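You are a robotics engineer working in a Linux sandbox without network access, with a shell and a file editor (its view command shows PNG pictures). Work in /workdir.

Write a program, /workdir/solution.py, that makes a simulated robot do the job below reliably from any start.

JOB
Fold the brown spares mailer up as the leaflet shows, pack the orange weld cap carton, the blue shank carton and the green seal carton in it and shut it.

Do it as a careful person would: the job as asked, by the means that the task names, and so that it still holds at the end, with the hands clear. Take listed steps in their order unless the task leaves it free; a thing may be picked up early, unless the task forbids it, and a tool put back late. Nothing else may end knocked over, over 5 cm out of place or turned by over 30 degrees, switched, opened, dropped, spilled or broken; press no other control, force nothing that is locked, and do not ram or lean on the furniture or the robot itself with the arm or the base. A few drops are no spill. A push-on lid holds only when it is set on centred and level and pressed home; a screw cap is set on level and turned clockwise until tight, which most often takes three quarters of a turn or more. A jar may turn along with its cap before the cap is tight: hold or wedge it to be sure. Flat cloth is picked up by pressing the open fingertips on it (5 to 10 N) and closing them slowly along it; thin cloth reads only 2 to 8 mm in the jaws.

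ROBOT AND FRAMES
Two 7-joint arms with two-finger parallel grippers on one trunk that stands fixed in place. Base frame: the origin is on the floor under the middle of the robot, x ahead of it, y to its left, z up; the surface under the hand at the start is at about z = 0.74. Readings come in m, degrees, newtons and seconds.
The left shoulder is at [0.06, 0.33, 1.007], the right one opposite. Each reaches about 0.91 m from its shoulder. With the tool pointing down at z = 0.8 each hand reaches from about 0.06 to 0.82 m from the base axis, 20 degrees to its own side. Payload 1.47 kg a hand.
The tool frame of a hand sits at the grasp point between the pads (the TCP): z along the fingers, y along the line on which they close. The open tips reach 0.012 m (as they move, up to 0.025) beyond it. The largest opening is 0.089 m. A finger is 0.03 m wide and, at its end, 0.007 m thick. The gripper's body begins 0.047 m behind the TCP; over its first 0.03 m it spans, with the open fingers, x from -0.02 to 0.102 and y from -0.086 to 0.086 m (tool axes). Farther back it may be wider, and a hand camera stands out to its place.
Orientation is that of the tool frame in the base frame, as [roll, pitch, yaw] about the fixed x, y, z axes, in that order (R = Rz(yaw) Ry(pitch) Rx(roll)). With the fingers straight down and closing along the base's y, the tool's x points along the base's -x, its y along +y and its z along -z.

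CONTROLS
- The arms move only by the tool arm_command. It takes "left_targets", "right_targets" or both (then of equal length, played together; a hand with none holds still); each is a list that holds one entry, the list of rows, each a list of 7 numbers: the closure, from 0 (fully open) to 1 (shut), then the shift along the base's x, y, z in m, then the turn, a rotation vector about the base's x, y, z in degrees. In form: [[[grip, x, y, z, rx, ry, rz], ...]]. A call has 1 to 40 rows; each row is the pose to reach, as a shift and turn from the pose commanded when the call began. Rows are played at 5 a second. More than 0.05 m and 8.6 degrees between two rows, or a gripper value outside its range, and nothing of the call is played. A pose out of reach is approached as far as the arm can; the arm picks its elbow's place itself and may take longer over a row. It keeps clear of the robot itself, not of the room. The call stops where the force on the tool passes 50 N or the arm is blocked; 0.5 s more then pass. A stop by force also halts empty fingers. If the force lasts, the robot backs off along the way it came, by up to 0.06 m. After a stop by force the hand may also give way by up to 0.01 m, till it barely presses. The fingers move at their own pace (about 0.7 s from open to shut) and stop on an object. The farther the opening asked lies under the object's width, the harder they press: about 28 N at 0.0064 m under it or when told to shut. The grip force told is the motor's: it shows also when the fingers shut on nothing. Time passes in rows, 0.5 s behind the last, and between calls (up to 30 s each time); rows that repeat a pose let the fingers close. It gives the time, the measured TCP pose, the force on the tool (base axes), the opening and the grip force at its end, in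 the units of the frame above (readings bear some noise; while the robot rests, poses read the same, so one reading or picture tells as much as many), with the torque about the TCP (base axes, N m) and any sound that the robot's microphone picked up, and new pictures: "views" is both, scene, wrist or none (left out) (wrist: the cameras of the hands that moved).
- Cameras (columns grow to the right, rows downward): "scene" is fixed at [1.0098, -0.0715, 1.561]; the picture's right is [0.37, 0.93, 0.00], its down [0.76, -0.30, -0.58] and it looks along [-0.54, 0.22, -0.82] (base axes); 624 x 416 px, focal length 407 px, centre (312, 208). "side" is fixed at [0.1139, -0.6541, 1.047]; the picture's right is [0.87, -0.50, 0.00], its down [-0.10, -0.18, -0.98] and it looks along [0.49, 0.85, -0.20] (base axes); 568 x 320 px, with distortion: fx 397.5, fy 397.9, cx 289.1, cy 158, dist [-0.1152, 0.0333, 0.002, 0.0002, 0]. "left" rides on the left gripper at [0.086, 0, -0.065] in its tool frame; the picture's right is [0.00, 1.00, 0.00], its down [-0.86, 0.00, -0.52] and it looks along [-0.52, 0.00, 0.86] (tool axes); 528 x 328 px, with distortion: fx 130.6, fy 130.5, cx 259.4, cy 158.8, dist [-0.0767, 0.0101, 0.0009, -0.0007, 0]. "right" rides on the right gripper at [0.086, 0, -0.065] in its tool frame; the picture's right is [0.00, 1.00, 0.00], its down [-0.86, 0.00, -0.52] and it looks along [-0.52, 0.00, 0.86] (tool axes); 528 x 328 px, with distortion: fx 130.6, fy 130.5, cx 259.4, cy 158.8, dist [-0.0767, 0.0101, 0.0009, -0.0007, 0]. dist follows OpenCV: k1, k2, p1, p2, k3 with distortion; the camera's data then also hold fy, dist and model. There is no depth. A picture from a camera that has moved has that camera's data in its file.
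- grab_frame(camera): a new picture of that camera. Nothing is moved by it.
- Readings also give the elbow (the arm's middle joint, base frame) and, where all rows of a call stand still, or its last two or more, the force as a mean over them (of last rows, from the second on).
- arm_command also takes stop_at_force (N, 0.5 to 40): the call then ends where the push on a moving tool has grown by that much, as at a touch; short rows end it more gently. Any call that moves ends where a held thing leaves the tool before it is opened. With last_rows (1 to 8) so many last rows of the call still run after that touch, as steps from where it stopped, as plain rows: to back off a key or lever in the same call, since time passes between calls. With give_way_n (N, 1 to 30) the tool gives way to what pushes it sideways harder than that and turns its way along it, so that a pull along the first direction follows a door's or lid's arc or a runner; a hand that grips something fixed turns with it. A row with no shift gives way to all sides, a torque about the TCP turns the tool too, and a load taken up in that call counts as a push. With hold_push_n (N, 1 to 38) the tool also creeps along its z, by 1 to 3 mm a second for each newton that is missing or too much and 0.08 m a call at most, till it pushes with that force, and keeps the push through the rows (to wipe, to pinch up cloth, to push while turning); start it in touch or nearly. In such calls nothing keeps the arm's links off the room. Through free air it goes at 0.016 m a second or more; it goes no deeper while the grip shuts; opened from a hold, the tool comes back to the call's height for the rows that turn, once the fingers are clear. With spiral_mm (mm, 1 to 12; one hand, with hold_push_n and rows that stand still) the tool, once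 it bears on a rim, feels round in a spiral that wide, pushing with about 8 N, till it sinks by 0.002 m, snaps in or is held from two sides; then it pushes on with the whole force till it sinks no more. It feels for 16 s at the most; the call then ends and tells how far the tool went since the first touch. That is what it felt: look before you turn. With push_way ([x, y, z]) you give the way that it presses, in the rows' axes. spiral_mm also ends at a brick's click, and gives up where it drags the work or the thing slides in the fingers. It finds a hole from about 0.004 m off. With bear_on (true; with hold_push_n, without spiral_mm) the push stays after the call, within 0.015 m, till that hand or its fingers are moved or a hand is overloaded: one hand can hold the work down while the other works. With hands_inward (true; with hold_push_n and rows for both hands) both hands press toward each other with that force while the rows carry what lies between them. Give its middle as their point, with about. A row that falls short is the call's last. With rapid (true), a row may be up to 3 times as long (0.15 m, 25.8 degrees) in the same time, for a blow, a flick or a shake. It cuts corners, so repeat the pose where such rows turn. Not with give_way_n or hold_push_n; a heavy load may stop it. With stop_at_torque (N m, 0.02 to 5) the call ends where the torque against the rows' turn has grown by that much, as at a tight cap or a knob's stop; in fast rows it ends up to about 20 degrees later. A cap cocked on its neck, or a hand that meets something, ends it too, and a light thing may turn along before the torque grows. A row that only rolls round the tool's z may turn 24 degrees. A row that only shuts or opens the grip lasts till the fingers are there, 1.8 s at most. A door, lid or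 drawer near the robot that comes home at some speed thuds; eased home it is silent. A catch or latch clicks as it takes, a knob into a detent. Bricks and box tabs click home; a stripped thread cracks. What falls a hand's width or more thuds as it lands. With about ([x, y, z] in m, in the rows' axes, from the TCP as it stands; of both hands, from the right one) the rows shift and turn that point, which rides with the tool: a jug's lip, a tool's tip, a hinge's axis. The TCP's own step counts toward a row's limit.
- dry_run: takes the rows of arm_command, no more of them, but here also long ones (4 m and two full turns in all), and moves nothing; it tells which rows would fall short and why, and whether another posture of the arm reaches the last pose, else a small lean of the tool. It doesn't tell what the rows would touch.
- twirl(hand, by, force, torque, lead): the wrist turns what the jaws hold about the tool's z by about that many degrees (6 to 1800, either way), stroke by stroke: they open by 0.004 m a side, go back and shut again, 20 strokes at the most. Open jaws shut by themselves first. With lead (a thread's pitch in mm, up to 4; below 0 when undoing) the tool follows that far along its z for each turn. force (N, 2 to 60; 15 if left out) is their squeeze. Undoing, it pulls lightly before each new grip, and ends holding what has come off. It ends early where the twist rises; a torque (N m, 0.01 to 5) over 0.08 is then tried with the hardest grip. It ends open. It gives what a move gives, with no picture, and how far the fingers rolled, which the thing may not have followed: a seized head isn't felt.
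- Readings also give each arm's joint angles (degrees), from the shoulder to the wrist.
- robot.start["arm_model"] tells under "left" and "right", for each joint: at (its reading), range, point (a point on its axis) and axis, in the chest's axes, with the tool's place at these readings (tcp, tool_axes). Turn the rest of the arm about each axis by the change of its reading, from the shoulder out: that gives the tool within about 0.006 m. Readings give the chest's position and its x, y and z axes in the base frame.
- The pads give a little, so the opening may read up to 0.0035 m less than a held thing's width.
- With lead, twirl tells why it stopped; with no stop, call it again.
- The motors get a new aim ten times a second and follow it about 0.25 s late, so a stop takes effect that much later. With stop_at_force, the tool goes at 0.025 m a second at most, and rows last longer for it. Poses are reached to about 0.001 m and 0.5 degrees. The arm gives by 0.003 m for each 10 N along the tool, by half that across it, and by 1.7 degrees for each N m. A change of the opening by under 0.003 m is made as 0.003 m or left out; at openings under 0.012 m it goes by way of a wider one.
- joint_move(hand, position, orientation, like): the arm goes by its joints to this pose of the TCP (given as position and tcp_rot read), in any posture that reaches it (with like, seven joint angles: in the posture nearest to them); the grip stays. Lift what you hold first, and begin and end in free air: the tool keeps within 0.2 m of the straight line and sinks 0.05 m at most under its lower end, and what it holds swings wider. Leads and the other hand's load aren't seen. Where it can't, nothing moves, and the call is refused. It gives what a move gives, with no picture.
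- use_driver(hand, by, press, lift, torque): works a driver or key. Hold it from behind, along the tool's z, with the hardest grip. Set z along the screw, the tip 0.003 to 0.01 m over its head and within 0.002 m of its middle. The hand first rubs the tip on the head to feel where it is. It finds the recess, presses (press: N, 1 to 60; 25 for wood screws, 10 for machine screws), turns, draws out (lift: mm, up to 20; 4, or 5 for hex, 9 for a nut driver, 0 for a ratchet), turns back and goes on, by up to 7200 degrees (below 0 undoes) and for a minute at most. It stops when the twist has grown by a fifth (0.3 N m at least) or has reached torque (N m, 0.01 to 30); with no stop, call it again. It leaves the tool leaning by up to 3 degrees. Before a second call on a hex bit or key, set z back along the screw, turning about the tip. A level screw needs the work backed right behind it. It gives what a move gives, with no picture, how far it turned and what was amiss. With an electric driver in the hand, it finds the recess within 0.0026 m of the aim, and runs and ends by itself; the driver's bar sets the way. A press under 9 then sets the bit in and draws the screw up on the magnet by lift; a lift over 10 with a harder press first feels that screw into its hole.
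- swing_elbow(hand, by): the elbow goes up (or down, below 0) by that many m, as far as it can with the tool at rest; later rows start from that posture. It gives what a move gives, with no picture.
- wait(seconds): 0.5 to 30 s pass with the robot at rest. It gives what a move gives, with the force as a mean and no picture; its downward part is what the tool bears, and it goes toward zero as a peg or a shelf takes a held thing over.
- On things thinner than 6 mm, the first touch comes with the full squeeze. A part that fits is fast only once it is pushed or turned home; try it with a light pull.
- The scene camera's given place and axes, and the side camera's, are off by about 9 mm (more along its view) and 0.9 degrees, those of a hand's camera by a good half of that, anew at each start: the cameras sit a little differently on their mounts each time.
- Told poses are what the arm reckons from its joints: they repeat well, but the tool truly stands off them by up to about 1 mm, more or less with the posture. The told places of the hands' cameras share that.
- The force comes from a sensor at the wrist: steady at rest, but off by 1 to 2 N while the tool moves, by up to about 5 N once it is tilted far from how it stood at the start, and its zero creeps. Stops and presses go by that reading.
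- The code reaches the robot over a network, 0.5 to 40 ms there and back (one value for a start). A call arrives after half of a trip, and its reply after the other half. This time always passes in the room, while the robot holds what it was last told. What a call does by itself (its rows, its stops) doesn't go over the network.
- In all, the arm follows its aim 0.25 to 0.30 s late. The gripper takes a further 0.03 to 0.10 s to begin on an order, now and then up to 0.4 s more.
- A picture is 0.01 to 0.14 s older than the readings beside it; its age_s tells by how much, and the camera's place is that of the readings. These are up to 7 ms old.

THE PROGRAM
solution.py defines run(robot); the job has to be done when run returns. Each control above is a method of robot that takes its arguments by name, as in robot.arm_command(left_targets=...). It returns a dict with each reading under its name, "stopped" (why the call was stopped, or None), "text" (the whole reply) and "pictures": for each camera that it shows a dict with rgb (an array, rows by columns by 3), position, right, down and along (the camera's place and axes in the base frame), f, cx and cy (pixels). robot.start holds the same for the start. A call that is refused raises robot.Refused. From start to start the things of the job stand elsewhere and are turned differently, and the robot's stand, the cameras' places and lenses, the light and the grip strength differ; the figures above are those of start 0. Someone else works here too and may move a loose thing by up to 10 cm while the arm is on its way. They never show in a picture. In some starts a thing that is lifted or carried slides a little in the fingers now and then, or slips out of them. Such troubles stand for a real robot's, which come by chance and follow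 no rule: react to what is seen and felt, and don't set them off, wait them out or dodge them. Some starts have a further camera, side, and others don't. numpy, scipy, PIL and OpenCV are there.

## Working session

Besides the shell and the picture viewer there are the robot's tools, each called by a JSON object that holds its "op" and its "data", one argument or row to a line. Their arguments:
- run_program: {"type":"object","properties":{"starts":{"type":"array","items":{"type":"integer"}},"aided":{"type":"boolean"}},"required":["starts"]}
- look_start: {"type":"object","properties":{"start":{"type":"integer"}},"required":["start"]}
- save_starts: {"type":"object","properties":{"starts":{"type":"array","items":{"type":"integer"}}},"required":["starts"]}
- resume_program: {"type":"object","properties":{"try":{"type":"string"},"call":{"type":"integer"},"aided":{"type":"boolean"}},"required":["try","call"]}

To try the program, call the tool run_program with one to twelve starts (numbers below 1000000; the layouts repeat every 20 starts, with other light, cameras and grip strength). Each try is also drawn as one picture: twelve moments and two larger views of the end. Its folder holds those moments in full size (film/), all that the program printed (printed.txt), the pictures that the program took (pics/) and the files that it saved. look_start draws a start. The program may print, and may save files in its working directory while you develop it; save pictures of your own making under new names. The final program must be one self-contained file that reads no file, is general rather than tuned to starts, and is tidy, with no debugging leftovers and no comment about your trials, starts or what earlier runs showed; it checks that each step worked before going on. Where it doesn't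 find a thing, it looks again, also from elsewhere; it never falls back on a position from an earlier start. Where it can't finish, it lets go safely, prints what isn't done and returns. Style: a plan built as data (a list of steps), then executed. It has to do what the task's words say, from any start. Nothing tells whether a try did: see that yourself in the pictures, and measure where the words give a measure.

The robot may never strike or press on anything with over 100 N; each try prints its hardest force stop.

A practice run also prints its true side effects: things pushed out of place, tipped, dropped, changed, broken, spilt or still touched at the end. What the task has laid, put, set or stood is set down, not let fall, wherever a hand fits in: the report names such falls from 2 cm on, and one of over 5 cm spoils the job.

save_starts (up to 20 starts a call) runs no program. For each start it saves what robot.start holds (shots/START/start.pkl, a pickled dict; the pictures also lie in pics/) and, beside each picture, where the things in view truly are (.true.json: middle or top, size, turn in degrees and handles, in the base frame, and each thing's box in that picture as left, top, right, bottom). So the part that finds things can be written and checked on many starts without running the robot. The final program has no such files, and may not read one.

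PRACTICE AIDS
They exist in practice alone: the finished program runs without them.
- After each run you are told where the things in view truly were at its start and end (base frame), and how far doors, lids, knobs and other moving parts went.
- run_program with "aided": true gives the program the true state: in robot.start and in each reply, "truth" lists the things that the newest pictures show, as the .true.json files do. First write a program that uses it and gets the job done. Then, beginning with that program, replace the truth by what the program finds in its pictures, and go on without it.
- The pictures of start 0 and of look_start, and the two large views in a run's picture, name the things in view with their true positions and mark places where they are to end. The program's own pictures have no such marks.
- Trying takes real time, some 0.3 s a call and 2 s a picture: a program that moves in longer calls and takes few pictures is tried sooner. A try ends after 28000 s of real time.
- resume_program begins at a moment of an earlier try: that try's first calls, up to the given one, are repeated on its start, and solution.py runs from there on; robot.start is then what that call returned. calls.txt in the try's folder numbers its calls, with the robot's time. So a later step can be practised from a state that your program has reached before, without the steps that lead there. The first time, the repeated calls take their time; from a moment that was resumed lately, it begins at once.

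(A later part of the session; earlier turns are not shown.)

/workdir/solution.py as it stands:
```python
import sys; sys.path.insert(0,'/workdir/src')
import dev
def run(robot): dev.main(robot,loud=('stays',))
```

View /workdir/runs/082_start14/film.png

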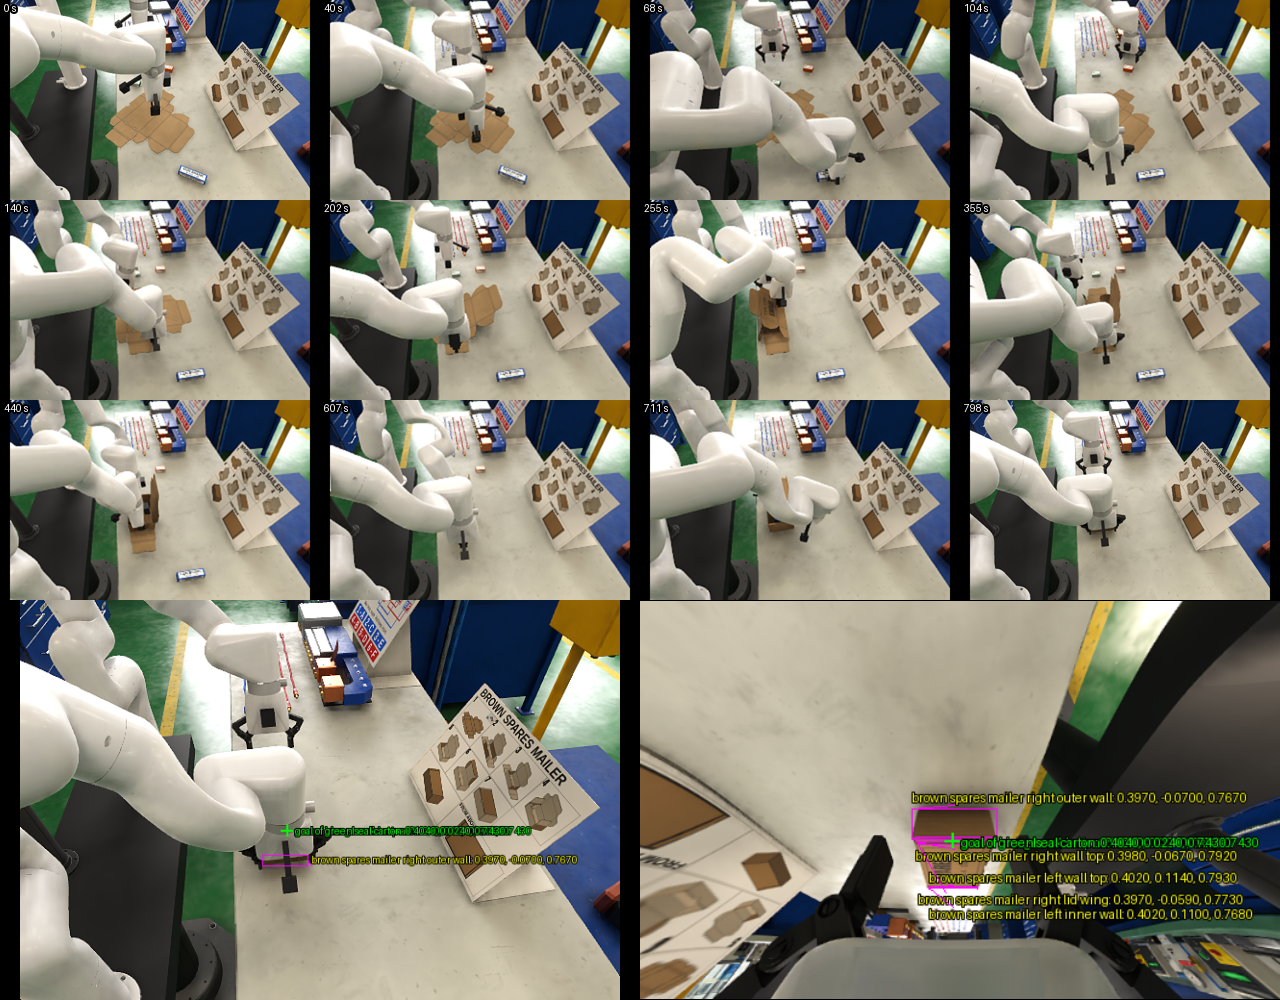

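```bash
cd /workdir; ./B; python3 -m pyflakes solution.py 2>&1 | head; grep -n "note\|looked\|spotted\|miss, self" solution.py
```

```text
1251 lines, longest 148
python3.13: No module named pyflakes
```

{"op": "run_program", "data": {
  "starts": [35,36,37,38,33,39]
}}

```text
start 35: the program ran to its end; ended at 833 s after 386 calls; force stops 0; side effects: none; picture: runs/083_start35/film.png
truly, at the start (base frame, m): brown spares mailer middle [0.504, -0.005, 0.741], turned 51.0 degrees; orange weld cap carton middle [0.624, 0.266, 0.753], turned -37.0 degrees; brown spares mailer inside top [0.501, -0.002, 0.743], turned 51.0 degrees; blue shank carton middle [0.322, -0.275, 0.753], turned 62.0 degrees; green seal carton middle [0.448, 0.277, 0.75], turned -6.0 degrees; brown spares mailer left inner wall middle [0.394, -0.142, 0.741], turned to 0.0 degrees (shut 90.0, open 0.0); brown spares mailer left wall top middle [0.412, -0.12, 0.741], turned to 0.0 degrees (shut 90.0, open 0.0); brown spares mailer left front ear middle [0.494, -0.142, 0.741], turned to -0.0 degrees (shut 90.0, open 0.0); brown spares mailer left outer wall middle [0.43, -0.098, 0.741], turned to -0.0 degrees (shut 90.0, open 0.0); brown spares mailer right lid wing middle [0.443, 0.173, 0.741], turned to 0.0 degrees (shut 90.0, open 0.0); brown spares mailer left back ear middle [0.372, -0.044, 0.741], turned to 0.0 degrees (shut 90.0, open 0.0); brown spares mailer tuck flap middle [0.324, 0.14, 0.741], turned to -0.0 degrees (shut 90.0, open 0.0); brown spares mailer front wall middle [0.566, -0.054, 0.741], turned to 0.0 degrees (shut 90.0, open 0.0); brown spares mailer lid middle [0.381, 0.094, 0.741], turned to -0.0 degrees (shut 90.0, open 0.0); brown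 spares mailer right back ear middle [0.514, 0.133, 0.741], turned to 0.0 degrees (shut 90.0, open 0.0); brown spares mailer back wall middle [0.442, 0.045, 0.741], turned to -0.0 degrees (shut 90.0, open 0.0)
truly, at the end (base frame, m): brown spares mailer middle [0.411, 0.016, 0.741], turned -93.0 degrees; orange weld cap carton middle [0.439, 0.047, 0.756], turned 87.0 degrees; brown spares mailer inside top [0.415, 0.016, 0.743], turned -93.0 degrees; blue shank carton middle [0.398, 0.015, 0.756], turned -93.0 degrees; green seal carton middle [0.435, -0.022, 0.753], turned 88.0 degrees; brown spares mailer left wall top middle [0.415, 0.106, 0.793], turned to 84.7 degrees (shut 90.0, open 0.0); brown spares mailer right wall top middle [0.407, -0.074, 0.792], turned to 93.7 degrees (shut 90.0, open 0.0); brown spares mailer left outer wall middle [0.416, 0.109, 0.767], turned to 89.5 degrees (shut 90.0, open 0.0); brown spares mailer right outer wall middle [0.407, -0.077, 0.767], turned to 89.5 degrees (shut 90.0, open 0.0); brown spares mailer left lid wing middle [0.414, 0.098, 0.774], turned to 88.7 degrees (shut 90.0, open 0.0); brown spares mailer right lid wing middle [0.407, -0.067, 0.774], turned to 87.5 degrees (shut 90.0, open 0.0); brown spares mailer left inner wall middle [0.415, 0.102, 0.768], turned to 94.5 degrees (shut 90.0, open 0.0); brown spares mailer left front ear middle [0.385, 0.107, 0.766], turned to 89.5 degrees (shut 90.0, open 0.0); brown spares mailer right inner wall middle [0.407, -0.071, 0.767], turned to 86.6 degrees (shut 90.0, open 0.0); brown spares mailer right back ear middle [0.437, -0.075, 0.765], turned to 89.5 degrees (shut 90.0, open 0.0); brown spares mailer left back ear middle [0.445, 0.105, 0.765], turned to 89.5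 degrees (shut 90.0, open 0.0)
truly, parts that move: brown spares mailer left inner wall turns from 90 (shut) to 0 (open) degrees: 0 at the start, 0 to 110.8 on the way, 94.5 at the end; brown spares mailer left wall top turns from 90 (shut) to 0 (open) degrees: 0 at the start, -0.2 to 86.9 on the way, 84.7 at the end; brown spares mailer left front ear turns from 90 (shut) to 0 (open) degrees: -0 at the start, -59.9 to 154.3 on the way, 89.5 at the end; brown spares mailer left outer wall turns from 90 (shut) to 0 (open) degrees: -0 at the start, -0 to 90.6 on the way, 89.5 at the end; brown spares mailer right lid wing turns from 90 (shut) to 0 (open) degrees: 0 at the start, 0 to 147.1 on the way, 87.5 at the end; brown spares mailer left back ear turns from 90 (shut) to 0 (open) degrees: 0 at the start, -24.8 to 141.4 on the way, 89.5 at the end; brown spares mailer tuck flap turns from 90 (shut) to 0 (open) degrees: -0 at the start, -0 to 136.1 on the way, 90.5 at the end; brown spares mailer front wall turns from 90 (shut) to 0 (open) degrees: 0 at the start, 0 to 155.1 on the way, 89 at the end
Trouble: the green carton slipped out of the hand
The mailer is folded, packed and shut.

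start 36: the program ran to its end; ended at 786 s after 364 calls; force stops 0; side effects: none; picture: runs/083_start36/film.png
truly, at the start (base frame, m): brown spares mailer middle [0.543, -0.023, 0.741], turned -116.0 degrees; orange weld cap carton middle [0.629, 0.22, 0.753], turned -163.0 degrees; brown spares mailer inside top [0.546, -0.025, 0.743], turned -116.0 degrees; blue shank carton middle [0.548, -0.345, 0.753], turned 90.0 degrees; green seal carton middle [0.526, 0.237, 0.75], turned -72.0 degrees; brown spares mailer right inner wall middle [0.466, -0.182, 0.741], turned to 0.0 degrees (shut 90.0, open 0.0); brown spares mailer right wall top middle [0.478, -0.156, 0.741], turned to 0.0 degrees (shut 90.0, open 0.0); brown spares mailer right outer wall middle [0.491, -0.13, 0.741], turned to -0.0 degrees (shut 90.0, open 0.0); brown spares mailer right back ear middle [0.563, -0.16, 0.741], turned to 0.0 degrees (shut 90.0, open 0.0); brown spares mailer right front ear middle [0.423, -0.091, 0.741], turned to -0.0 degrees (shut 90.0, open 0.0); brown spares mailer right lid wing middle [0.641, -0.183, 0.741], turned to 0.0 degrees (shut 90.0, open 0.0); brown spares mailer back wall middle [0.614, -0.058, 0.741], turned to -0.0 degrees (shut 90.0, open 0.0); brown spares mailer left front ear middle [0.522, 0.113, 0.741], turned to -0.0 degrees (shut 90.0, open 0.0); brown spares mailer front wall middle [0.471, 0.011, 0.741], turned to 0.0 degrees (shut 90.0, open 0.0); brown spares mailer lid middle [0.684, -0.092, 0.741], turned to -0.0 degrees (shut 90.0, open 0.0); brown spares mailer left wall top middle [0.607, 0.11, 0.741], turned to 0.0 degrees (shut 90.0, open 0.0)
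truly, at the end (base frame, m): brown spares mailer middle [0.489, 0.025, 0.741], turned -90.0 degrees; orange weld cap carton middle [0.516, 0.058, 0.756], turned -91.0 degrees; brown spares mailer inside top [0.493, 0.025, 0.743], turned -90.0 degrees; blue shank carton middle [0.474, 0.024, 0.756], turned 90.0 degrees; green seal carton middle [0.514, -0.01, 0.753], turned -90.0 degrees; brown spares mailer left wall top middle [0.489, 0.115, 0.793], turned to 85.5 degrees (shut 90.0, open 0.0); brown spares mailer right wall top middle [0.489, -0.065, 0.792], turned to 92.4 degrees (shut 90.0, open 0.0); brown spares mailer left outer wall middle [0.489, 0.118, 0.767], turned to 89.5 degrees (shut 90.0, open 0.0); brown spares mailer right outer wall middle [0.489, -0.069, 0.767], turned to 89.4 degrees (shut 90.0, open 0.0); brown spares mailer right lid wing middle [0.488, -0.058, 0.774], turned to 88.6 degrees (shut 90.0, open 0.0); brown spares mailer left lid wing middle [0.488, 0.107, 0.774], turned to 88.6 degrees (shut 90.0, open 0.0); brown spares mailer left inner wall middle [0.489, 0.111, 0.768], turned to 93.6 degrees (shut 90.0, open 0.0); brown spares mailer right inner wall middle [0.489, -0.062, 0.767], turned to 86.8 degrees (shut 90.0, open 0.0); brown spares mailer left front ear middle [0.458, 0.115, 0.766], turned to 89.5 degrees (shut 90.0, open 0.0); brown spares mailer right front ear middle [0.458, -0.065, 0.766], turned to 89.4 degrees (shut 90.0, open 0.0); brown spares mailer right back ear middle [0.519, -0.065, 0.765], turned to 89.5 degrees (shut 90.0, open 0.0)
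truly, parts that move: brown spares mailer right inner wall turns from 90 (shut) to 0 (open) degrees: 0 at the start, 0 to 109.9 on the way, 86.8 at the end; brown spares mailer right wall top turns from 90 (shut) to 0 (open) degrees: 0 at the start, -0.1 to 99.2 on the way, 92.4 at the end; brown spares mailer right outer wall turns from 90 (shut) to 0 (open) degrees: -0 at the start, -0 to 90.6 on the way, 89.4 at the end; brown spares mailer right back ear turns from 90 (shut) to 0 (open) degrees: 0 at the start, -23.4 to 140.8 on the way, 89.5 at the end; brown spares mailer right front ear turns from 90 (shut) to 0 (open) degrees: -0 at the start, -43 to 145.1 on the way, 89.4 at the end; brown spares mailer right lid wing turns from 90 (shut) to 0 (open) degrees: 0 at the start, 0 to 148.3 on the way, 88.6 at the end; brown spares mailer back wall turns from 90 (shut) to 0 (open) degrees: -0 at the start, -0 to 146.5 on the way, 91.4 at the end; brown spares mailer left front ear turns from 90 (shut) to 0 (open) degrees: -0 at the start, -43 to 143.8 on the way, 89.5 at the end
Trouble: the orange carton slipped out of the hand
The mailer is folded, packed and shut.

start 37: the program ran to its end; ended at 760 s after 340 calls; force stops 0; side effects: none; picture: runs/083_start37/film.png
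truly, at the start (base frame, m): brown spares mailer middle [0.609, -0.048, 0.741], turned 46.0 degrees; orange weld cap carton middle [0.511, 0.26, 0.753], turned -2.0 degrees; brown spares mailer inside top [0.606, -0.045, 0.743], turned 46.0 degrees; blue shank carton middle [0.578, -0.3, 0.753], turned 31.0 degrees; green seal carton middle [0.478, 0.356, 0.75], turned -13.0 degrees; brown spares mailer tuck flap middle [0.441, 0.112, 0.741], turned to -0.0 degrees (shut 90.0, open 0.0); brown spares mailer left inner wall middle [0.487, -0.176, 0.741], turned to 0.0 degrees (shut 90.0, open 0.0); brown spares mailer left wall top middle [0.506, -0.155, 0.741], turned to 0.0 degrees (shut 90.0, open 0.0); brown spares mailer left outer wall middle [0.526, -0.134, 0.741], turned to -0.0 degrees (shut 90.0, open 0.0); brown spares mailer left back ear middle [0.474, -0.076, 0.741], turned to 0.0 degrees (shut 90.0, open 0.0); brown spares mailer lid middle [0.495, 0.061, 0.741], turned to -0.0 degrees (shut 90.0, open 0.0); brown spares mailer right lid wing middle [0.563, 0.134, 0.741], turned to 0.0 degrees (shut 90.0, open 0.0); brown spares mailer left front ear middle [0.587, -0.184, 0.741], turned to -0.0 degrees (shut 90.0, open 0.0); brown spares mailer left lid wing middle [0.424, -0.011, 0.741], turned to 0.0 degrees (shut 90.0, open 0.0); brown spares mailer back wall middle [0.551, 0.007, 0.741], turned to -0.0 degrees (shut 90.0, open 0.0); brown spares mailer right back ear middle [0.63, 0.088, 0.741], turned to 0.0 degrees (shut 90.0, open 0.0)
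truly, at the end (base frame, m): brown spares mailer middle [0.49, 0.024, 0.741], turned -91.0 degrees; orange weld cap carton middle [0.518, 0.057, 0.756], turned 89.0 degrees; brown spares mailer inside top [0.494, 0.024, 0.743], turned -91.0 degrees; blue shank carton middle [0.477, 0.025, 0.756], turned -92.0 degrees; green seal carton middle [0.517, -0.012, 0.753], turned 88.0 degrees; brown spares mailer left wall top middle [0.492, 0.114, 0.793], turned to 81.3 degrees (shut 90.0, open 0.0); brown spares mailer right wall top middle [0.488, -0.067, 0.792], turned to 92.5 degrees (shut 90.0, open 0.0); brown spares mailer right outer wall middle [0.488, -0.07, 0.767], turned to 89.4 degrees (shut 90.0, open 0.0); brown spares mailer left outer wall middle [0.492, 0.117, 0.767], turned to 89.5 degrees (shut 90.0, open 0.0); brown spares mailer right lid wing middle [0.487, -0.059, 0.775], turned to 88.6 degrees (shut 90.0, open 0.0); brown spares mailer left lid wing middle [0.491, 0.106, 0.775], turned to 88.6 degrees (shut 90.0, open 0.0); brown spares mailer left inner wall middle [0.492, 0.11, 0.769], turned to 97.8 degrees (shut 90.0, open 0.0); brown spares mailer right inner wall middle [0.489, -0.063, 0.767], turned to 86.7 degrees (shut 90.0, open 0.0); brown spares mailer left front ear middle [0.461, 0.114, 0.766], turned to 89.5 degrees (shut 90.0, open 0.0); brown spares mailer right back ear middle [0.518, -0.067, 0.765], turned to 89.5 degrees (shut 90.0, open 0.0); brown spares mailer right front ear middle [0.457, -0.066, 0.766], turned to 89.4 degrees (shut 90.0, open 0.0)
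truly, parts that move: brown spares mailer tuck flap turns from 90 (shut) to 0 (open) degrees: -0 at the start, -0 to 135.5 on the way, 91.5 at the end; brown spares mailer left inner wall turns from 90 (shut) to 0 (open) degrees: 0 at the start, 0 to 116.9 on the way, 97.8 at the end; brown spares mailer left wall top turns from 90 (shut) to 0 (open) degrees: 0 at the start, -0.1 to 83 on the way, 81.3 at the end; brown spares mailer left outer wall turns from 90 (shut) to 0 (open) degrees: -0 at the start, -0 to 90.6 on the way, 89.5 at the end; brown spares mailer left back ear turns from 90 (shut) to 0 (open) degrees: 0 at the start, -21.6 to 141.3 on the way, 89.5 at the end; brown spares mailer lid turns from 90 (shut) to 0 (open) degrees: -0 at the start, -2.8 to 88.1 on the way, 88 at the end; brown spares mailer right lid wing turns from 90 (shut) to 0 (open) degrees: 0 at the start, 0 to 150.7 on the way, 88.6 at the end; brown spares mailer left front ear turns from 90 (shut) to 0 (open) degrees: -0 at the start, -32.1 to 144.6 on the way, 89.5 at the end
The mailer is folded, packed and shut.

start 38: the program ran to its end; ended at 805 s after 384 calls; force stops 0; side effects: none; picture: runs/083_start38/film.png
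truly, at the start (base frame, m): brown spares mailer middle [0.499, 0.034, 0.741], turned -118.0 degrees; orange weld cap carton middle [0.396, 0.21, 0.753], turned -89.0 degrees; brown spares mailer inside top [0.503, 0.032, 0.743], turned -118.0 degrees; blue shank carton middle [0.582, -0.273, 0.753], turned 60.0 degrees; green seal carton middle [0.493, 0.261, 0.75], turned -167.0 degrees; brown spares mailer right wall top middle [0.431, -0.097, 0.741], turned to 0.0 degrees (shut 90.0, open 0.0); brown spares mailer right inner wall middle [0.418, -0.122, 0.741], turned to 0.0 degrees (shut 90.0, open 0.0); brown spares mailer right outer wall middle [0.444, -0.072, 0.741], turned to -0.0 degrees (shut 90.0, open 0.0); brown spares mailer right back ear middle [0.516, -0.103, 0.741], turned to 0.0 degrees (shut 90.0, open 0.0); brown spares mailer right front ear middle [0.378, -0.031, 0.741], turned to -0.0 degrees (shut 90.0, open 0.0); brown spares mailer right lid wing middle [0.593, -0.129, 0.741], turned to 0.0 degrees (shut 90.0, open 0.0); brown spares mailer back wall middle [0.57, -0.003, 0.741], turned to -0.0 degrees (shut 90.0, open 0.0); brown spares mailer front wall middle [0.429, 0.07, 0.741], turned to 0.0 degrees (shut 90.0, open 0.0); brown spares mailer lid middle [0.639, -0.04, 0.741], turned to -0.0 degrees (shut 90.0, open 0.0); brown spares mailer left front ear middle [0.483, 0.17, 0.741], turned to -0.0 degrees (shut 90.0, open 0.0); brown spares mailer tuck flap middle [0.705, -0.074, 0.741], turned to -0.0 degrees (shut 90.0, open 0.0)
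truly, at the end (base frame, m): brown spares mailer middle [0.413, 0.022, 0.741], turned -93.0 degrees; orange weld cap carton middle [0.441, 0.053, 0.756], turned -93.0 degrees; brown spares mailer inside top [0.417, 0.021, 0.743], turned -93.0 degrees; blue shank carton middle [0.397, 0.022, 0.756], turned -94.0 degrees; green seal carton middle [0.436, -0.013, 0.753], turned -93.0 degrees; brown spares mailer right wall top middle [0.407, -0.068, 0.792], turned to 92.5 degrees (shut 90.0, open 0.0); brown spares mailer left wall top middle [0.418, 0.112, 0.793], turned to 88.0 degrees (shut 90.0, open 0.0); brown spares mailer right outer wall middle [0.407, -0.072, 0.767], turned to 89.4 degrees (shut 90.0, open 0.0); brown spares mailer left outer wall middle [0.418, 0.115, 0.767], turned to 89.4 degrees (shut 90.0, open 0.0); brown spares mailer right lid wing middle [0.407, -0.061, 0.774], turned to 88.6 degrees (shut 90.0, open 0.0); brown spares mailer left lid wing middle [0.417, 0.104, 0.774], turned to 88.6 degrees (shut 90.0, open 0.0); brown spares mailer right inner wall middle [0.407, -0.065, 0.767], turned to 86.7 degrees (shut 90.0, open 0.0); brown spares mailer right back ear middle [0.437, -0.07, 0.765], turned to 89.5 degrees (shut 90.0, open 0.0); brown spares mailer left front ear middle [0.387, 0.113, 0.766], turned to 89.5 degrees (shut 90.0, open 0.0); brown spares mailer left inner wall middle [0.418, 0.108, 0.768], turned to 91.2 degrees (shut 90.0, open 0.0); brown spares mailer right front ear middle [0.376, -0.066, 0.766], turned to 89.4 degrees (shut 90.0, open 0.0)
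truly, parts that move: brown spares mailer right wall top turns from 90 (shut) to 0 (open) degrees: 0 at the start, -0.1 to 99.2 on the way, 92.5 at the end; brown spares mailer right inner wall turns from 90 (shut) to 0 (open) degrees: 0 at the start, 0 to 109.3 on the way, 86.7 at the end; brown spares mailer right outer wall turns from 90 (shut) to 0 (open) degrees: -0 at the start, -0 to 90.6 on the way, 89.4 at the end; brown spares mailer right back ear turns from 90 (shut) to 0 (open) degrees: 0 at the start, -26.8 to 142.6 on the way, 89.5 at the end; brown spares mailer right front ear turns from 90 (shut) to 0 (open) degrees: -0 at the start, -59.2 to 150.3 on the way, 89.4 at the end; brown spares mailer right lid wing turns from 90 (shut) to 0 (open) degrees: 0 at the start, 0 to 149.2 on the way, 88.6 at the end; brown spares mailer back wall turns from 90 (shut) to 0 (open) degrees: -0 at the start, -0 to 147.7 on the way, 91.4 at the end; brown spares mailer front wall turns from 90 (shut) to 0 (open) degrees: 0 at the start, 0 to 154.9 on the way, 89 at the end
Trouble: the blue carton slipped out of the hand
The mailer is folded, packed and shut.

start 33: the program ran to its end; ended at 749 s after 329 calls; force stops 0; side effects: none; picture: runs/083_start33/film.png
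truly, at the start (base frame, m): brown spares mailer middle [0.489, 0.122, 0.741], turned 69.0 degrees; orange weld cap carton middle [0.359, 0.365, 0.753], turned 163.0 degrees; brown spares mailer inside top [0.485, 0.124, 0.743], turned 69.0 degrees; blue shank carton middle [0.365, -0.079, 0.753], turned -40.0 degrees; green seal carton middle [0.417, 0.435, 0.75], turned 3.0 degrees; brown spares mailer left outer wall middle [0.446, 0.011, 0.741], turned to -0.0 degrees (shut 90.0, open 0.0); brown spares mailer left wall top middle [0.436, -0.016, 0.741], turned to 0.0 degrees (shut 90.0, open 0.0); brown spares mailer left front ear middle [0.521, -0.012, 0.741], turned to -0.0 degrees (shut 90.0, open 0.0); brown spares mailer left inner wall middle [0.426, -0.042, 0.741], turned to 0.0 degrees (shut 90.0, open 0.0); brown spares mailer left back ear middle [0.375, 0.044, 0.741], turned to 0.0 degrees (shut 90.0, open 0.0); brown spares mailer front wall middle [0.563, 0.094, 0.741], turned to 0.0 degrees (shut 90.0, open 0.0); brown spares mailer back wall middle [0.414, 0.15, 0.741], turned to -0.0 degrees (shut 90.0, open 0.0); brown spares mailer left lid wing middle [0.305, 0.085, 0.741], turned to 0.0 degrees (shut 90.0, open 0.0); brown spares mailer lid middle [0.341, 0.178, 0.741], turned to -0.0 degrees (shut 90.0, open 0.0); brown spares mailer right outer wall middle [0.531, 0.233, 0.741], turned to -0.0 degrees (shut 90.0, open 0.0); brown spares mailer right front ear middle [0.602, 0.2, 0.741], turned to -0.0 degrees (shut 90.0, open 0.0)
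truly, at the end (base frame, m): brown spares mailer middle [0.405, 0.023, 0.741], turned -91.0 degrees; orange weld cap carton middle [0.431, 0.056, 0.756], turned -92.0 degrees; brown spares mailer inside top [0.409, 0.023, 0.743], turned -91.0 degrees; blue shank carton middle [0.39, 0.022, 0.756], turned -91.0 degrees; green seal carton middle [0.428, -0.013, 0.753], turned 88.0 degrees; brown spares mailer left wall top middle [0.407, 0.114, 0.793], turned to 88.6 degrees (shut 90.0, open 0.0); brown spares mailer right wall top middle [0.403, -0.067, 0.792], turned to 92.5 degrees (shut 90.0, open 0.0); brown spares mailer right outer wall middle [0.403, -0.07, 0.767], turned to 89.4 degrees (shut 90.0, open 0.0); brown spares mailer left outer wall middle [0.407, 0.117, 0.767], turned to 89.4 degrees (shut 90.0, open 0.0); brown spares mailer left lid wing middle [0.406, 0.106, 0.773], turned to 88.7 degrees (shut 90.0, open 0.0); brown spares mailer right lid wing middle [0.402, -0.059, 0.773], turned to 88.6 degrees (shut 90.0, open 0.0); brown spares mailer left inner wall middle [0.407, 0.11, 0.768], turned to 90.6 degrees (shut 90.0, open 0.0); brown spares mailer right inner wall middle [0.403, -0.063, 0.767], turned to 86.7 degrees (shut 90.0, open 0.0); brown spares mailer left front ear middle [0.376, 0.114, 0.766], turned to 89.4 degrees (shut 90.0, open 0.0); brown spares mailer right back ear middle [0.433, -0.067, 0.765], turned to 89.5 degrees (shut 90.0, open 0.0); brown spares mailer right front ear middle [0.372, -0.066, 0.766], turned to 89.4 degrees (shut 90.0, open 0.0)
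truly, parts that move: brown spares mailer left outer wall turns from 90 (shut) to 0 (open) degrees: -0 at the start, -0 to 90.6 on the way, 89.4 at the end; brown spares mailer left wall top turns from 90 (shut) to 0 (open) degrees: 0 at the start, -0.2 to 91.1 on the way, 88.6 at the end; brown spares mailer left front ear turns from 90 (shut) to 0 (open) degrees: -0 at the start, -56.8 to 150.2 on the way, 89.4 at the end; brown spares mailer left inner wall turns from 90 (shut) to 0 (open) degrees: 0 at the start, 0 to 109.7 on the way, 90.6 at the end; brown spares mailer left back ear turns from 90 (shut) to 0 (open) degrees: 0 at the start, -27.2 to 142.4 on the way, 89.5 at the end; brown spares mailer front wall turns from 90 (shut) to 0 (open) degrees: 0 at the start, 0 to 154.2 on the way, 89 at the end; brown spares mailer back wall turns from 90 (shut) to 0 (open) degrees: -0 at the start, -0 to 147.8 on the way, 91.4 at the end; brown spares mailer left lid wing turns from 90 (shut) to 0 (open) degrees: 0 at the start, -0.4 to 147.3 on the way, 88.7 at the end
The mailer is folded, packed and shut.

start 39: the program ran to its end; ended at 754 s after 329 calls; force stops 0; side effects: none; picture: runs/083_start39/film.png
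truly, at the start (base frame, m): brown spares mailer middle [0.604, 0.067, 0.741], turned -37.0 degrees; orange weld cap carton middle [0.453, 0.512, 0.753], turned -141.0 degrees; brown spares mailer inside top [0.606, 0.07, 0.743], turned -37.0 degrees; blue shank carton middle [0.511, -0.156, 0.753], turned 178.0 degrees; green seal carton middle [0.553, 0.328, 0.75], turned 93.0 degrees; brown spares mailer left lid wing middle [0.62, 0.254, 0.741], turned to 0.0 degrees (shut 90.0, open 0.0); brown spares mailer left back ear middle [0.561, 0.197, 0.741], turned to 0.0 degrees (shut 90.0, open 0.0); brown spares mailer left front ear middle [0.466, 0.073, 0.741], turned to -0.0 degrees (shut 90.0, open 0.0); brown spares mailer left inner wall middle [0.464, 0.173, 0.741], turned to 0.0 degrees (shut 90.0, open 0.0); blue hose coupler middle [0.46, 0.66, 0.748], turned 0.0 degrees; red hose coupler middle [0.53, 0.66, 0.748], turned 0.0 degrees; brown spares mailer front wall middle [0.556, 0.003, 0.741], turned to 0.0 degrees (shut 90.0, open 0.0); brown spares mailer left wall top middle [0.486, 0.156, 0.741], turned to 0.0 degrees (shut 90.0, open 0.0); blue hose coupler middle [0.39, 0.66, 0.748], turned 0.0 degrees; brown spares mailer left outer wall middle [0.509, 0.138, 0.741], turned to -0.0 degrees (shut 90.0, open 0.0); brown spares mailer tuck flap middle [0.744, 0.251, 0.741], turned to -0.0 degrees (shut 90.0, open 0.0)
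truly, at the end (base frame, m): brown spares mailer middle [0.432, 0.021, 0.741], turned -89.0 degrees; orange weld cap carton middle [0.455, 0.055, 0.756], turned 90.0 degrees; brown spares mailer inside top [0.436, 0.021, 0.743], turned -89.0 degrees; blue shank carton middle [0.419, 0.02, 0.756], turned 90.0 degrees; green seal carton middle [0.456, -0.014, 0.753], turned -89.0 degrees; brown spares mailer left wall top middle [0.431, 0.112, 0.793], turned to 85.0 degrees (shut 90.0, open 0.0); brown spares mailer right wall top middle [0.433, -0.069, 0.792], turned to 92.5 degrees (shut 90.0, open 0.0); brown spares mailer left outer wall middle [0.431, 0.115, 0.767], turned to 89.5 degrees (shut 90.0, open 0.0); brown spares mailer right outer wall middle [0.433, -0.072, 0.767], turned to 89.5 degrees (shut 90.0, open 0.0); brown spares mailer left lid wing middle [0.431, 0.104, 0.772], turned to 88.7 degrees (shut 90.0, open 0.0); brown spares mailer left inner wall middle [0.431, 0.108, 0.768], turned to 94.2 degrees (shut 90.0, open 0.0); brown spares mailer right lid wing middle [0.432, -0.061, 0.772], turned to 88.7 degrees (shut 90.0, open 0.0); brown spares mailer right inner wall middle [0.433, -0.065, 0.767], turned to 86.7 degrees (shut 90.0, open 0.0); brown spares mailer left front ear middle [0.4, 0.111, 0.766], turned to 89.5 degrees (shut 90.0, open 0.0); brown spares mailer right front ear middle [0.402, -0.069, 0.766], turned to 89.5 degrees (shut 90.0, open 0.0); brown spares mailer left back ear middle [0.461, 0.112, 0.765], turned to 89.5 degrees (shut 90.0, open 0.0)
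truly, parts that move: brown spares mailer left lid wing turns from 90 (shut) to 0 (open) degrees: 0 at the start, 0 to 150.8 on the way, 88.7 at the end; brown spares mailer left back ear turns from 90 (shut) to 0 (open) degrees: 0 at the start, -25.5 to 141.3 on the way, 89.5 at the end; brown spares mailer left front ear turns from 90 (shut) to 0 (open) degrees: -0 at the start, -46.5 to 147.1 on the way, 89.5 at the end; brown spares mailer left inner wall turns from 90 (shut) to 0 (open) degrees: 0 at the start, 0 to 110 on the way, 94.2 at the end; brown spares mailer front wall turns from 90 (shut) to 0 (open) degrees: 0 at the start, 0 to 151.3 on the way, 89.1 at the end; brown spares mailer left wall top turns from 90 (shut) to 0 (open) degrees: 0 at the start, -0.2 to 87.4 on the way, 85 at the end; brown spares mailer left outer wall turns from 90 (shut) to 0 (open) degrees: -0 at the start, -0 to 90.6 on the way, 89.5 at the end; brown spares mailer tuck flap turns from 90 (shut) to 0 (open) degrees: -0 at the start, -0 to 135.3 on the way, 89 at the end
The mailer is folded, packed and shut.
```

```bash
cd /workdir && ls && cat B && wc -l solution.py && diff -rq src src_082; ls runs 2>/dev/null | tail
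```

```text
B
D
L
X
Y
Z
geo.py
mont.py
pics
rect.py
runs
shots
solution.py
src
src_049
src_053
src_073
src_082
start0
top.py
v
#!/usr/bin/env python3
"""builds solution.py from src/"""
import re,sys
parts=[open(f'/workdir/src/{n}.py').read() for n in ('motion','blank','sight','fold','job')]
body=[]
for p in parts:
    L=[l for l in p.split('\n') if not re.match(r'(from|import) \S+',l) and not re.match(r'\s*self\.(note|looked|spotted)\(',l) and 'self.miss, self.matches' not in l]
    body.append('\n'.join(L).strip('\n'))
head=open('/workdir/src/head.txt').read()
src=head+'\n\n\n'.join(body)+'\n'
compile(src,'solution.py','exec')
open(sys.argv[1] if len(sys.argv)>1 else '/workdir/solution.py','w').write(src)
print(src.count('\n'),'lines, longest',max(map(len,src.split('\n'))))
1251 solution.py
082_start12
082_start14
082_start6
082_start9
083_start33
083_start35
083_start36
083_start37
083_start38
083_start39
```

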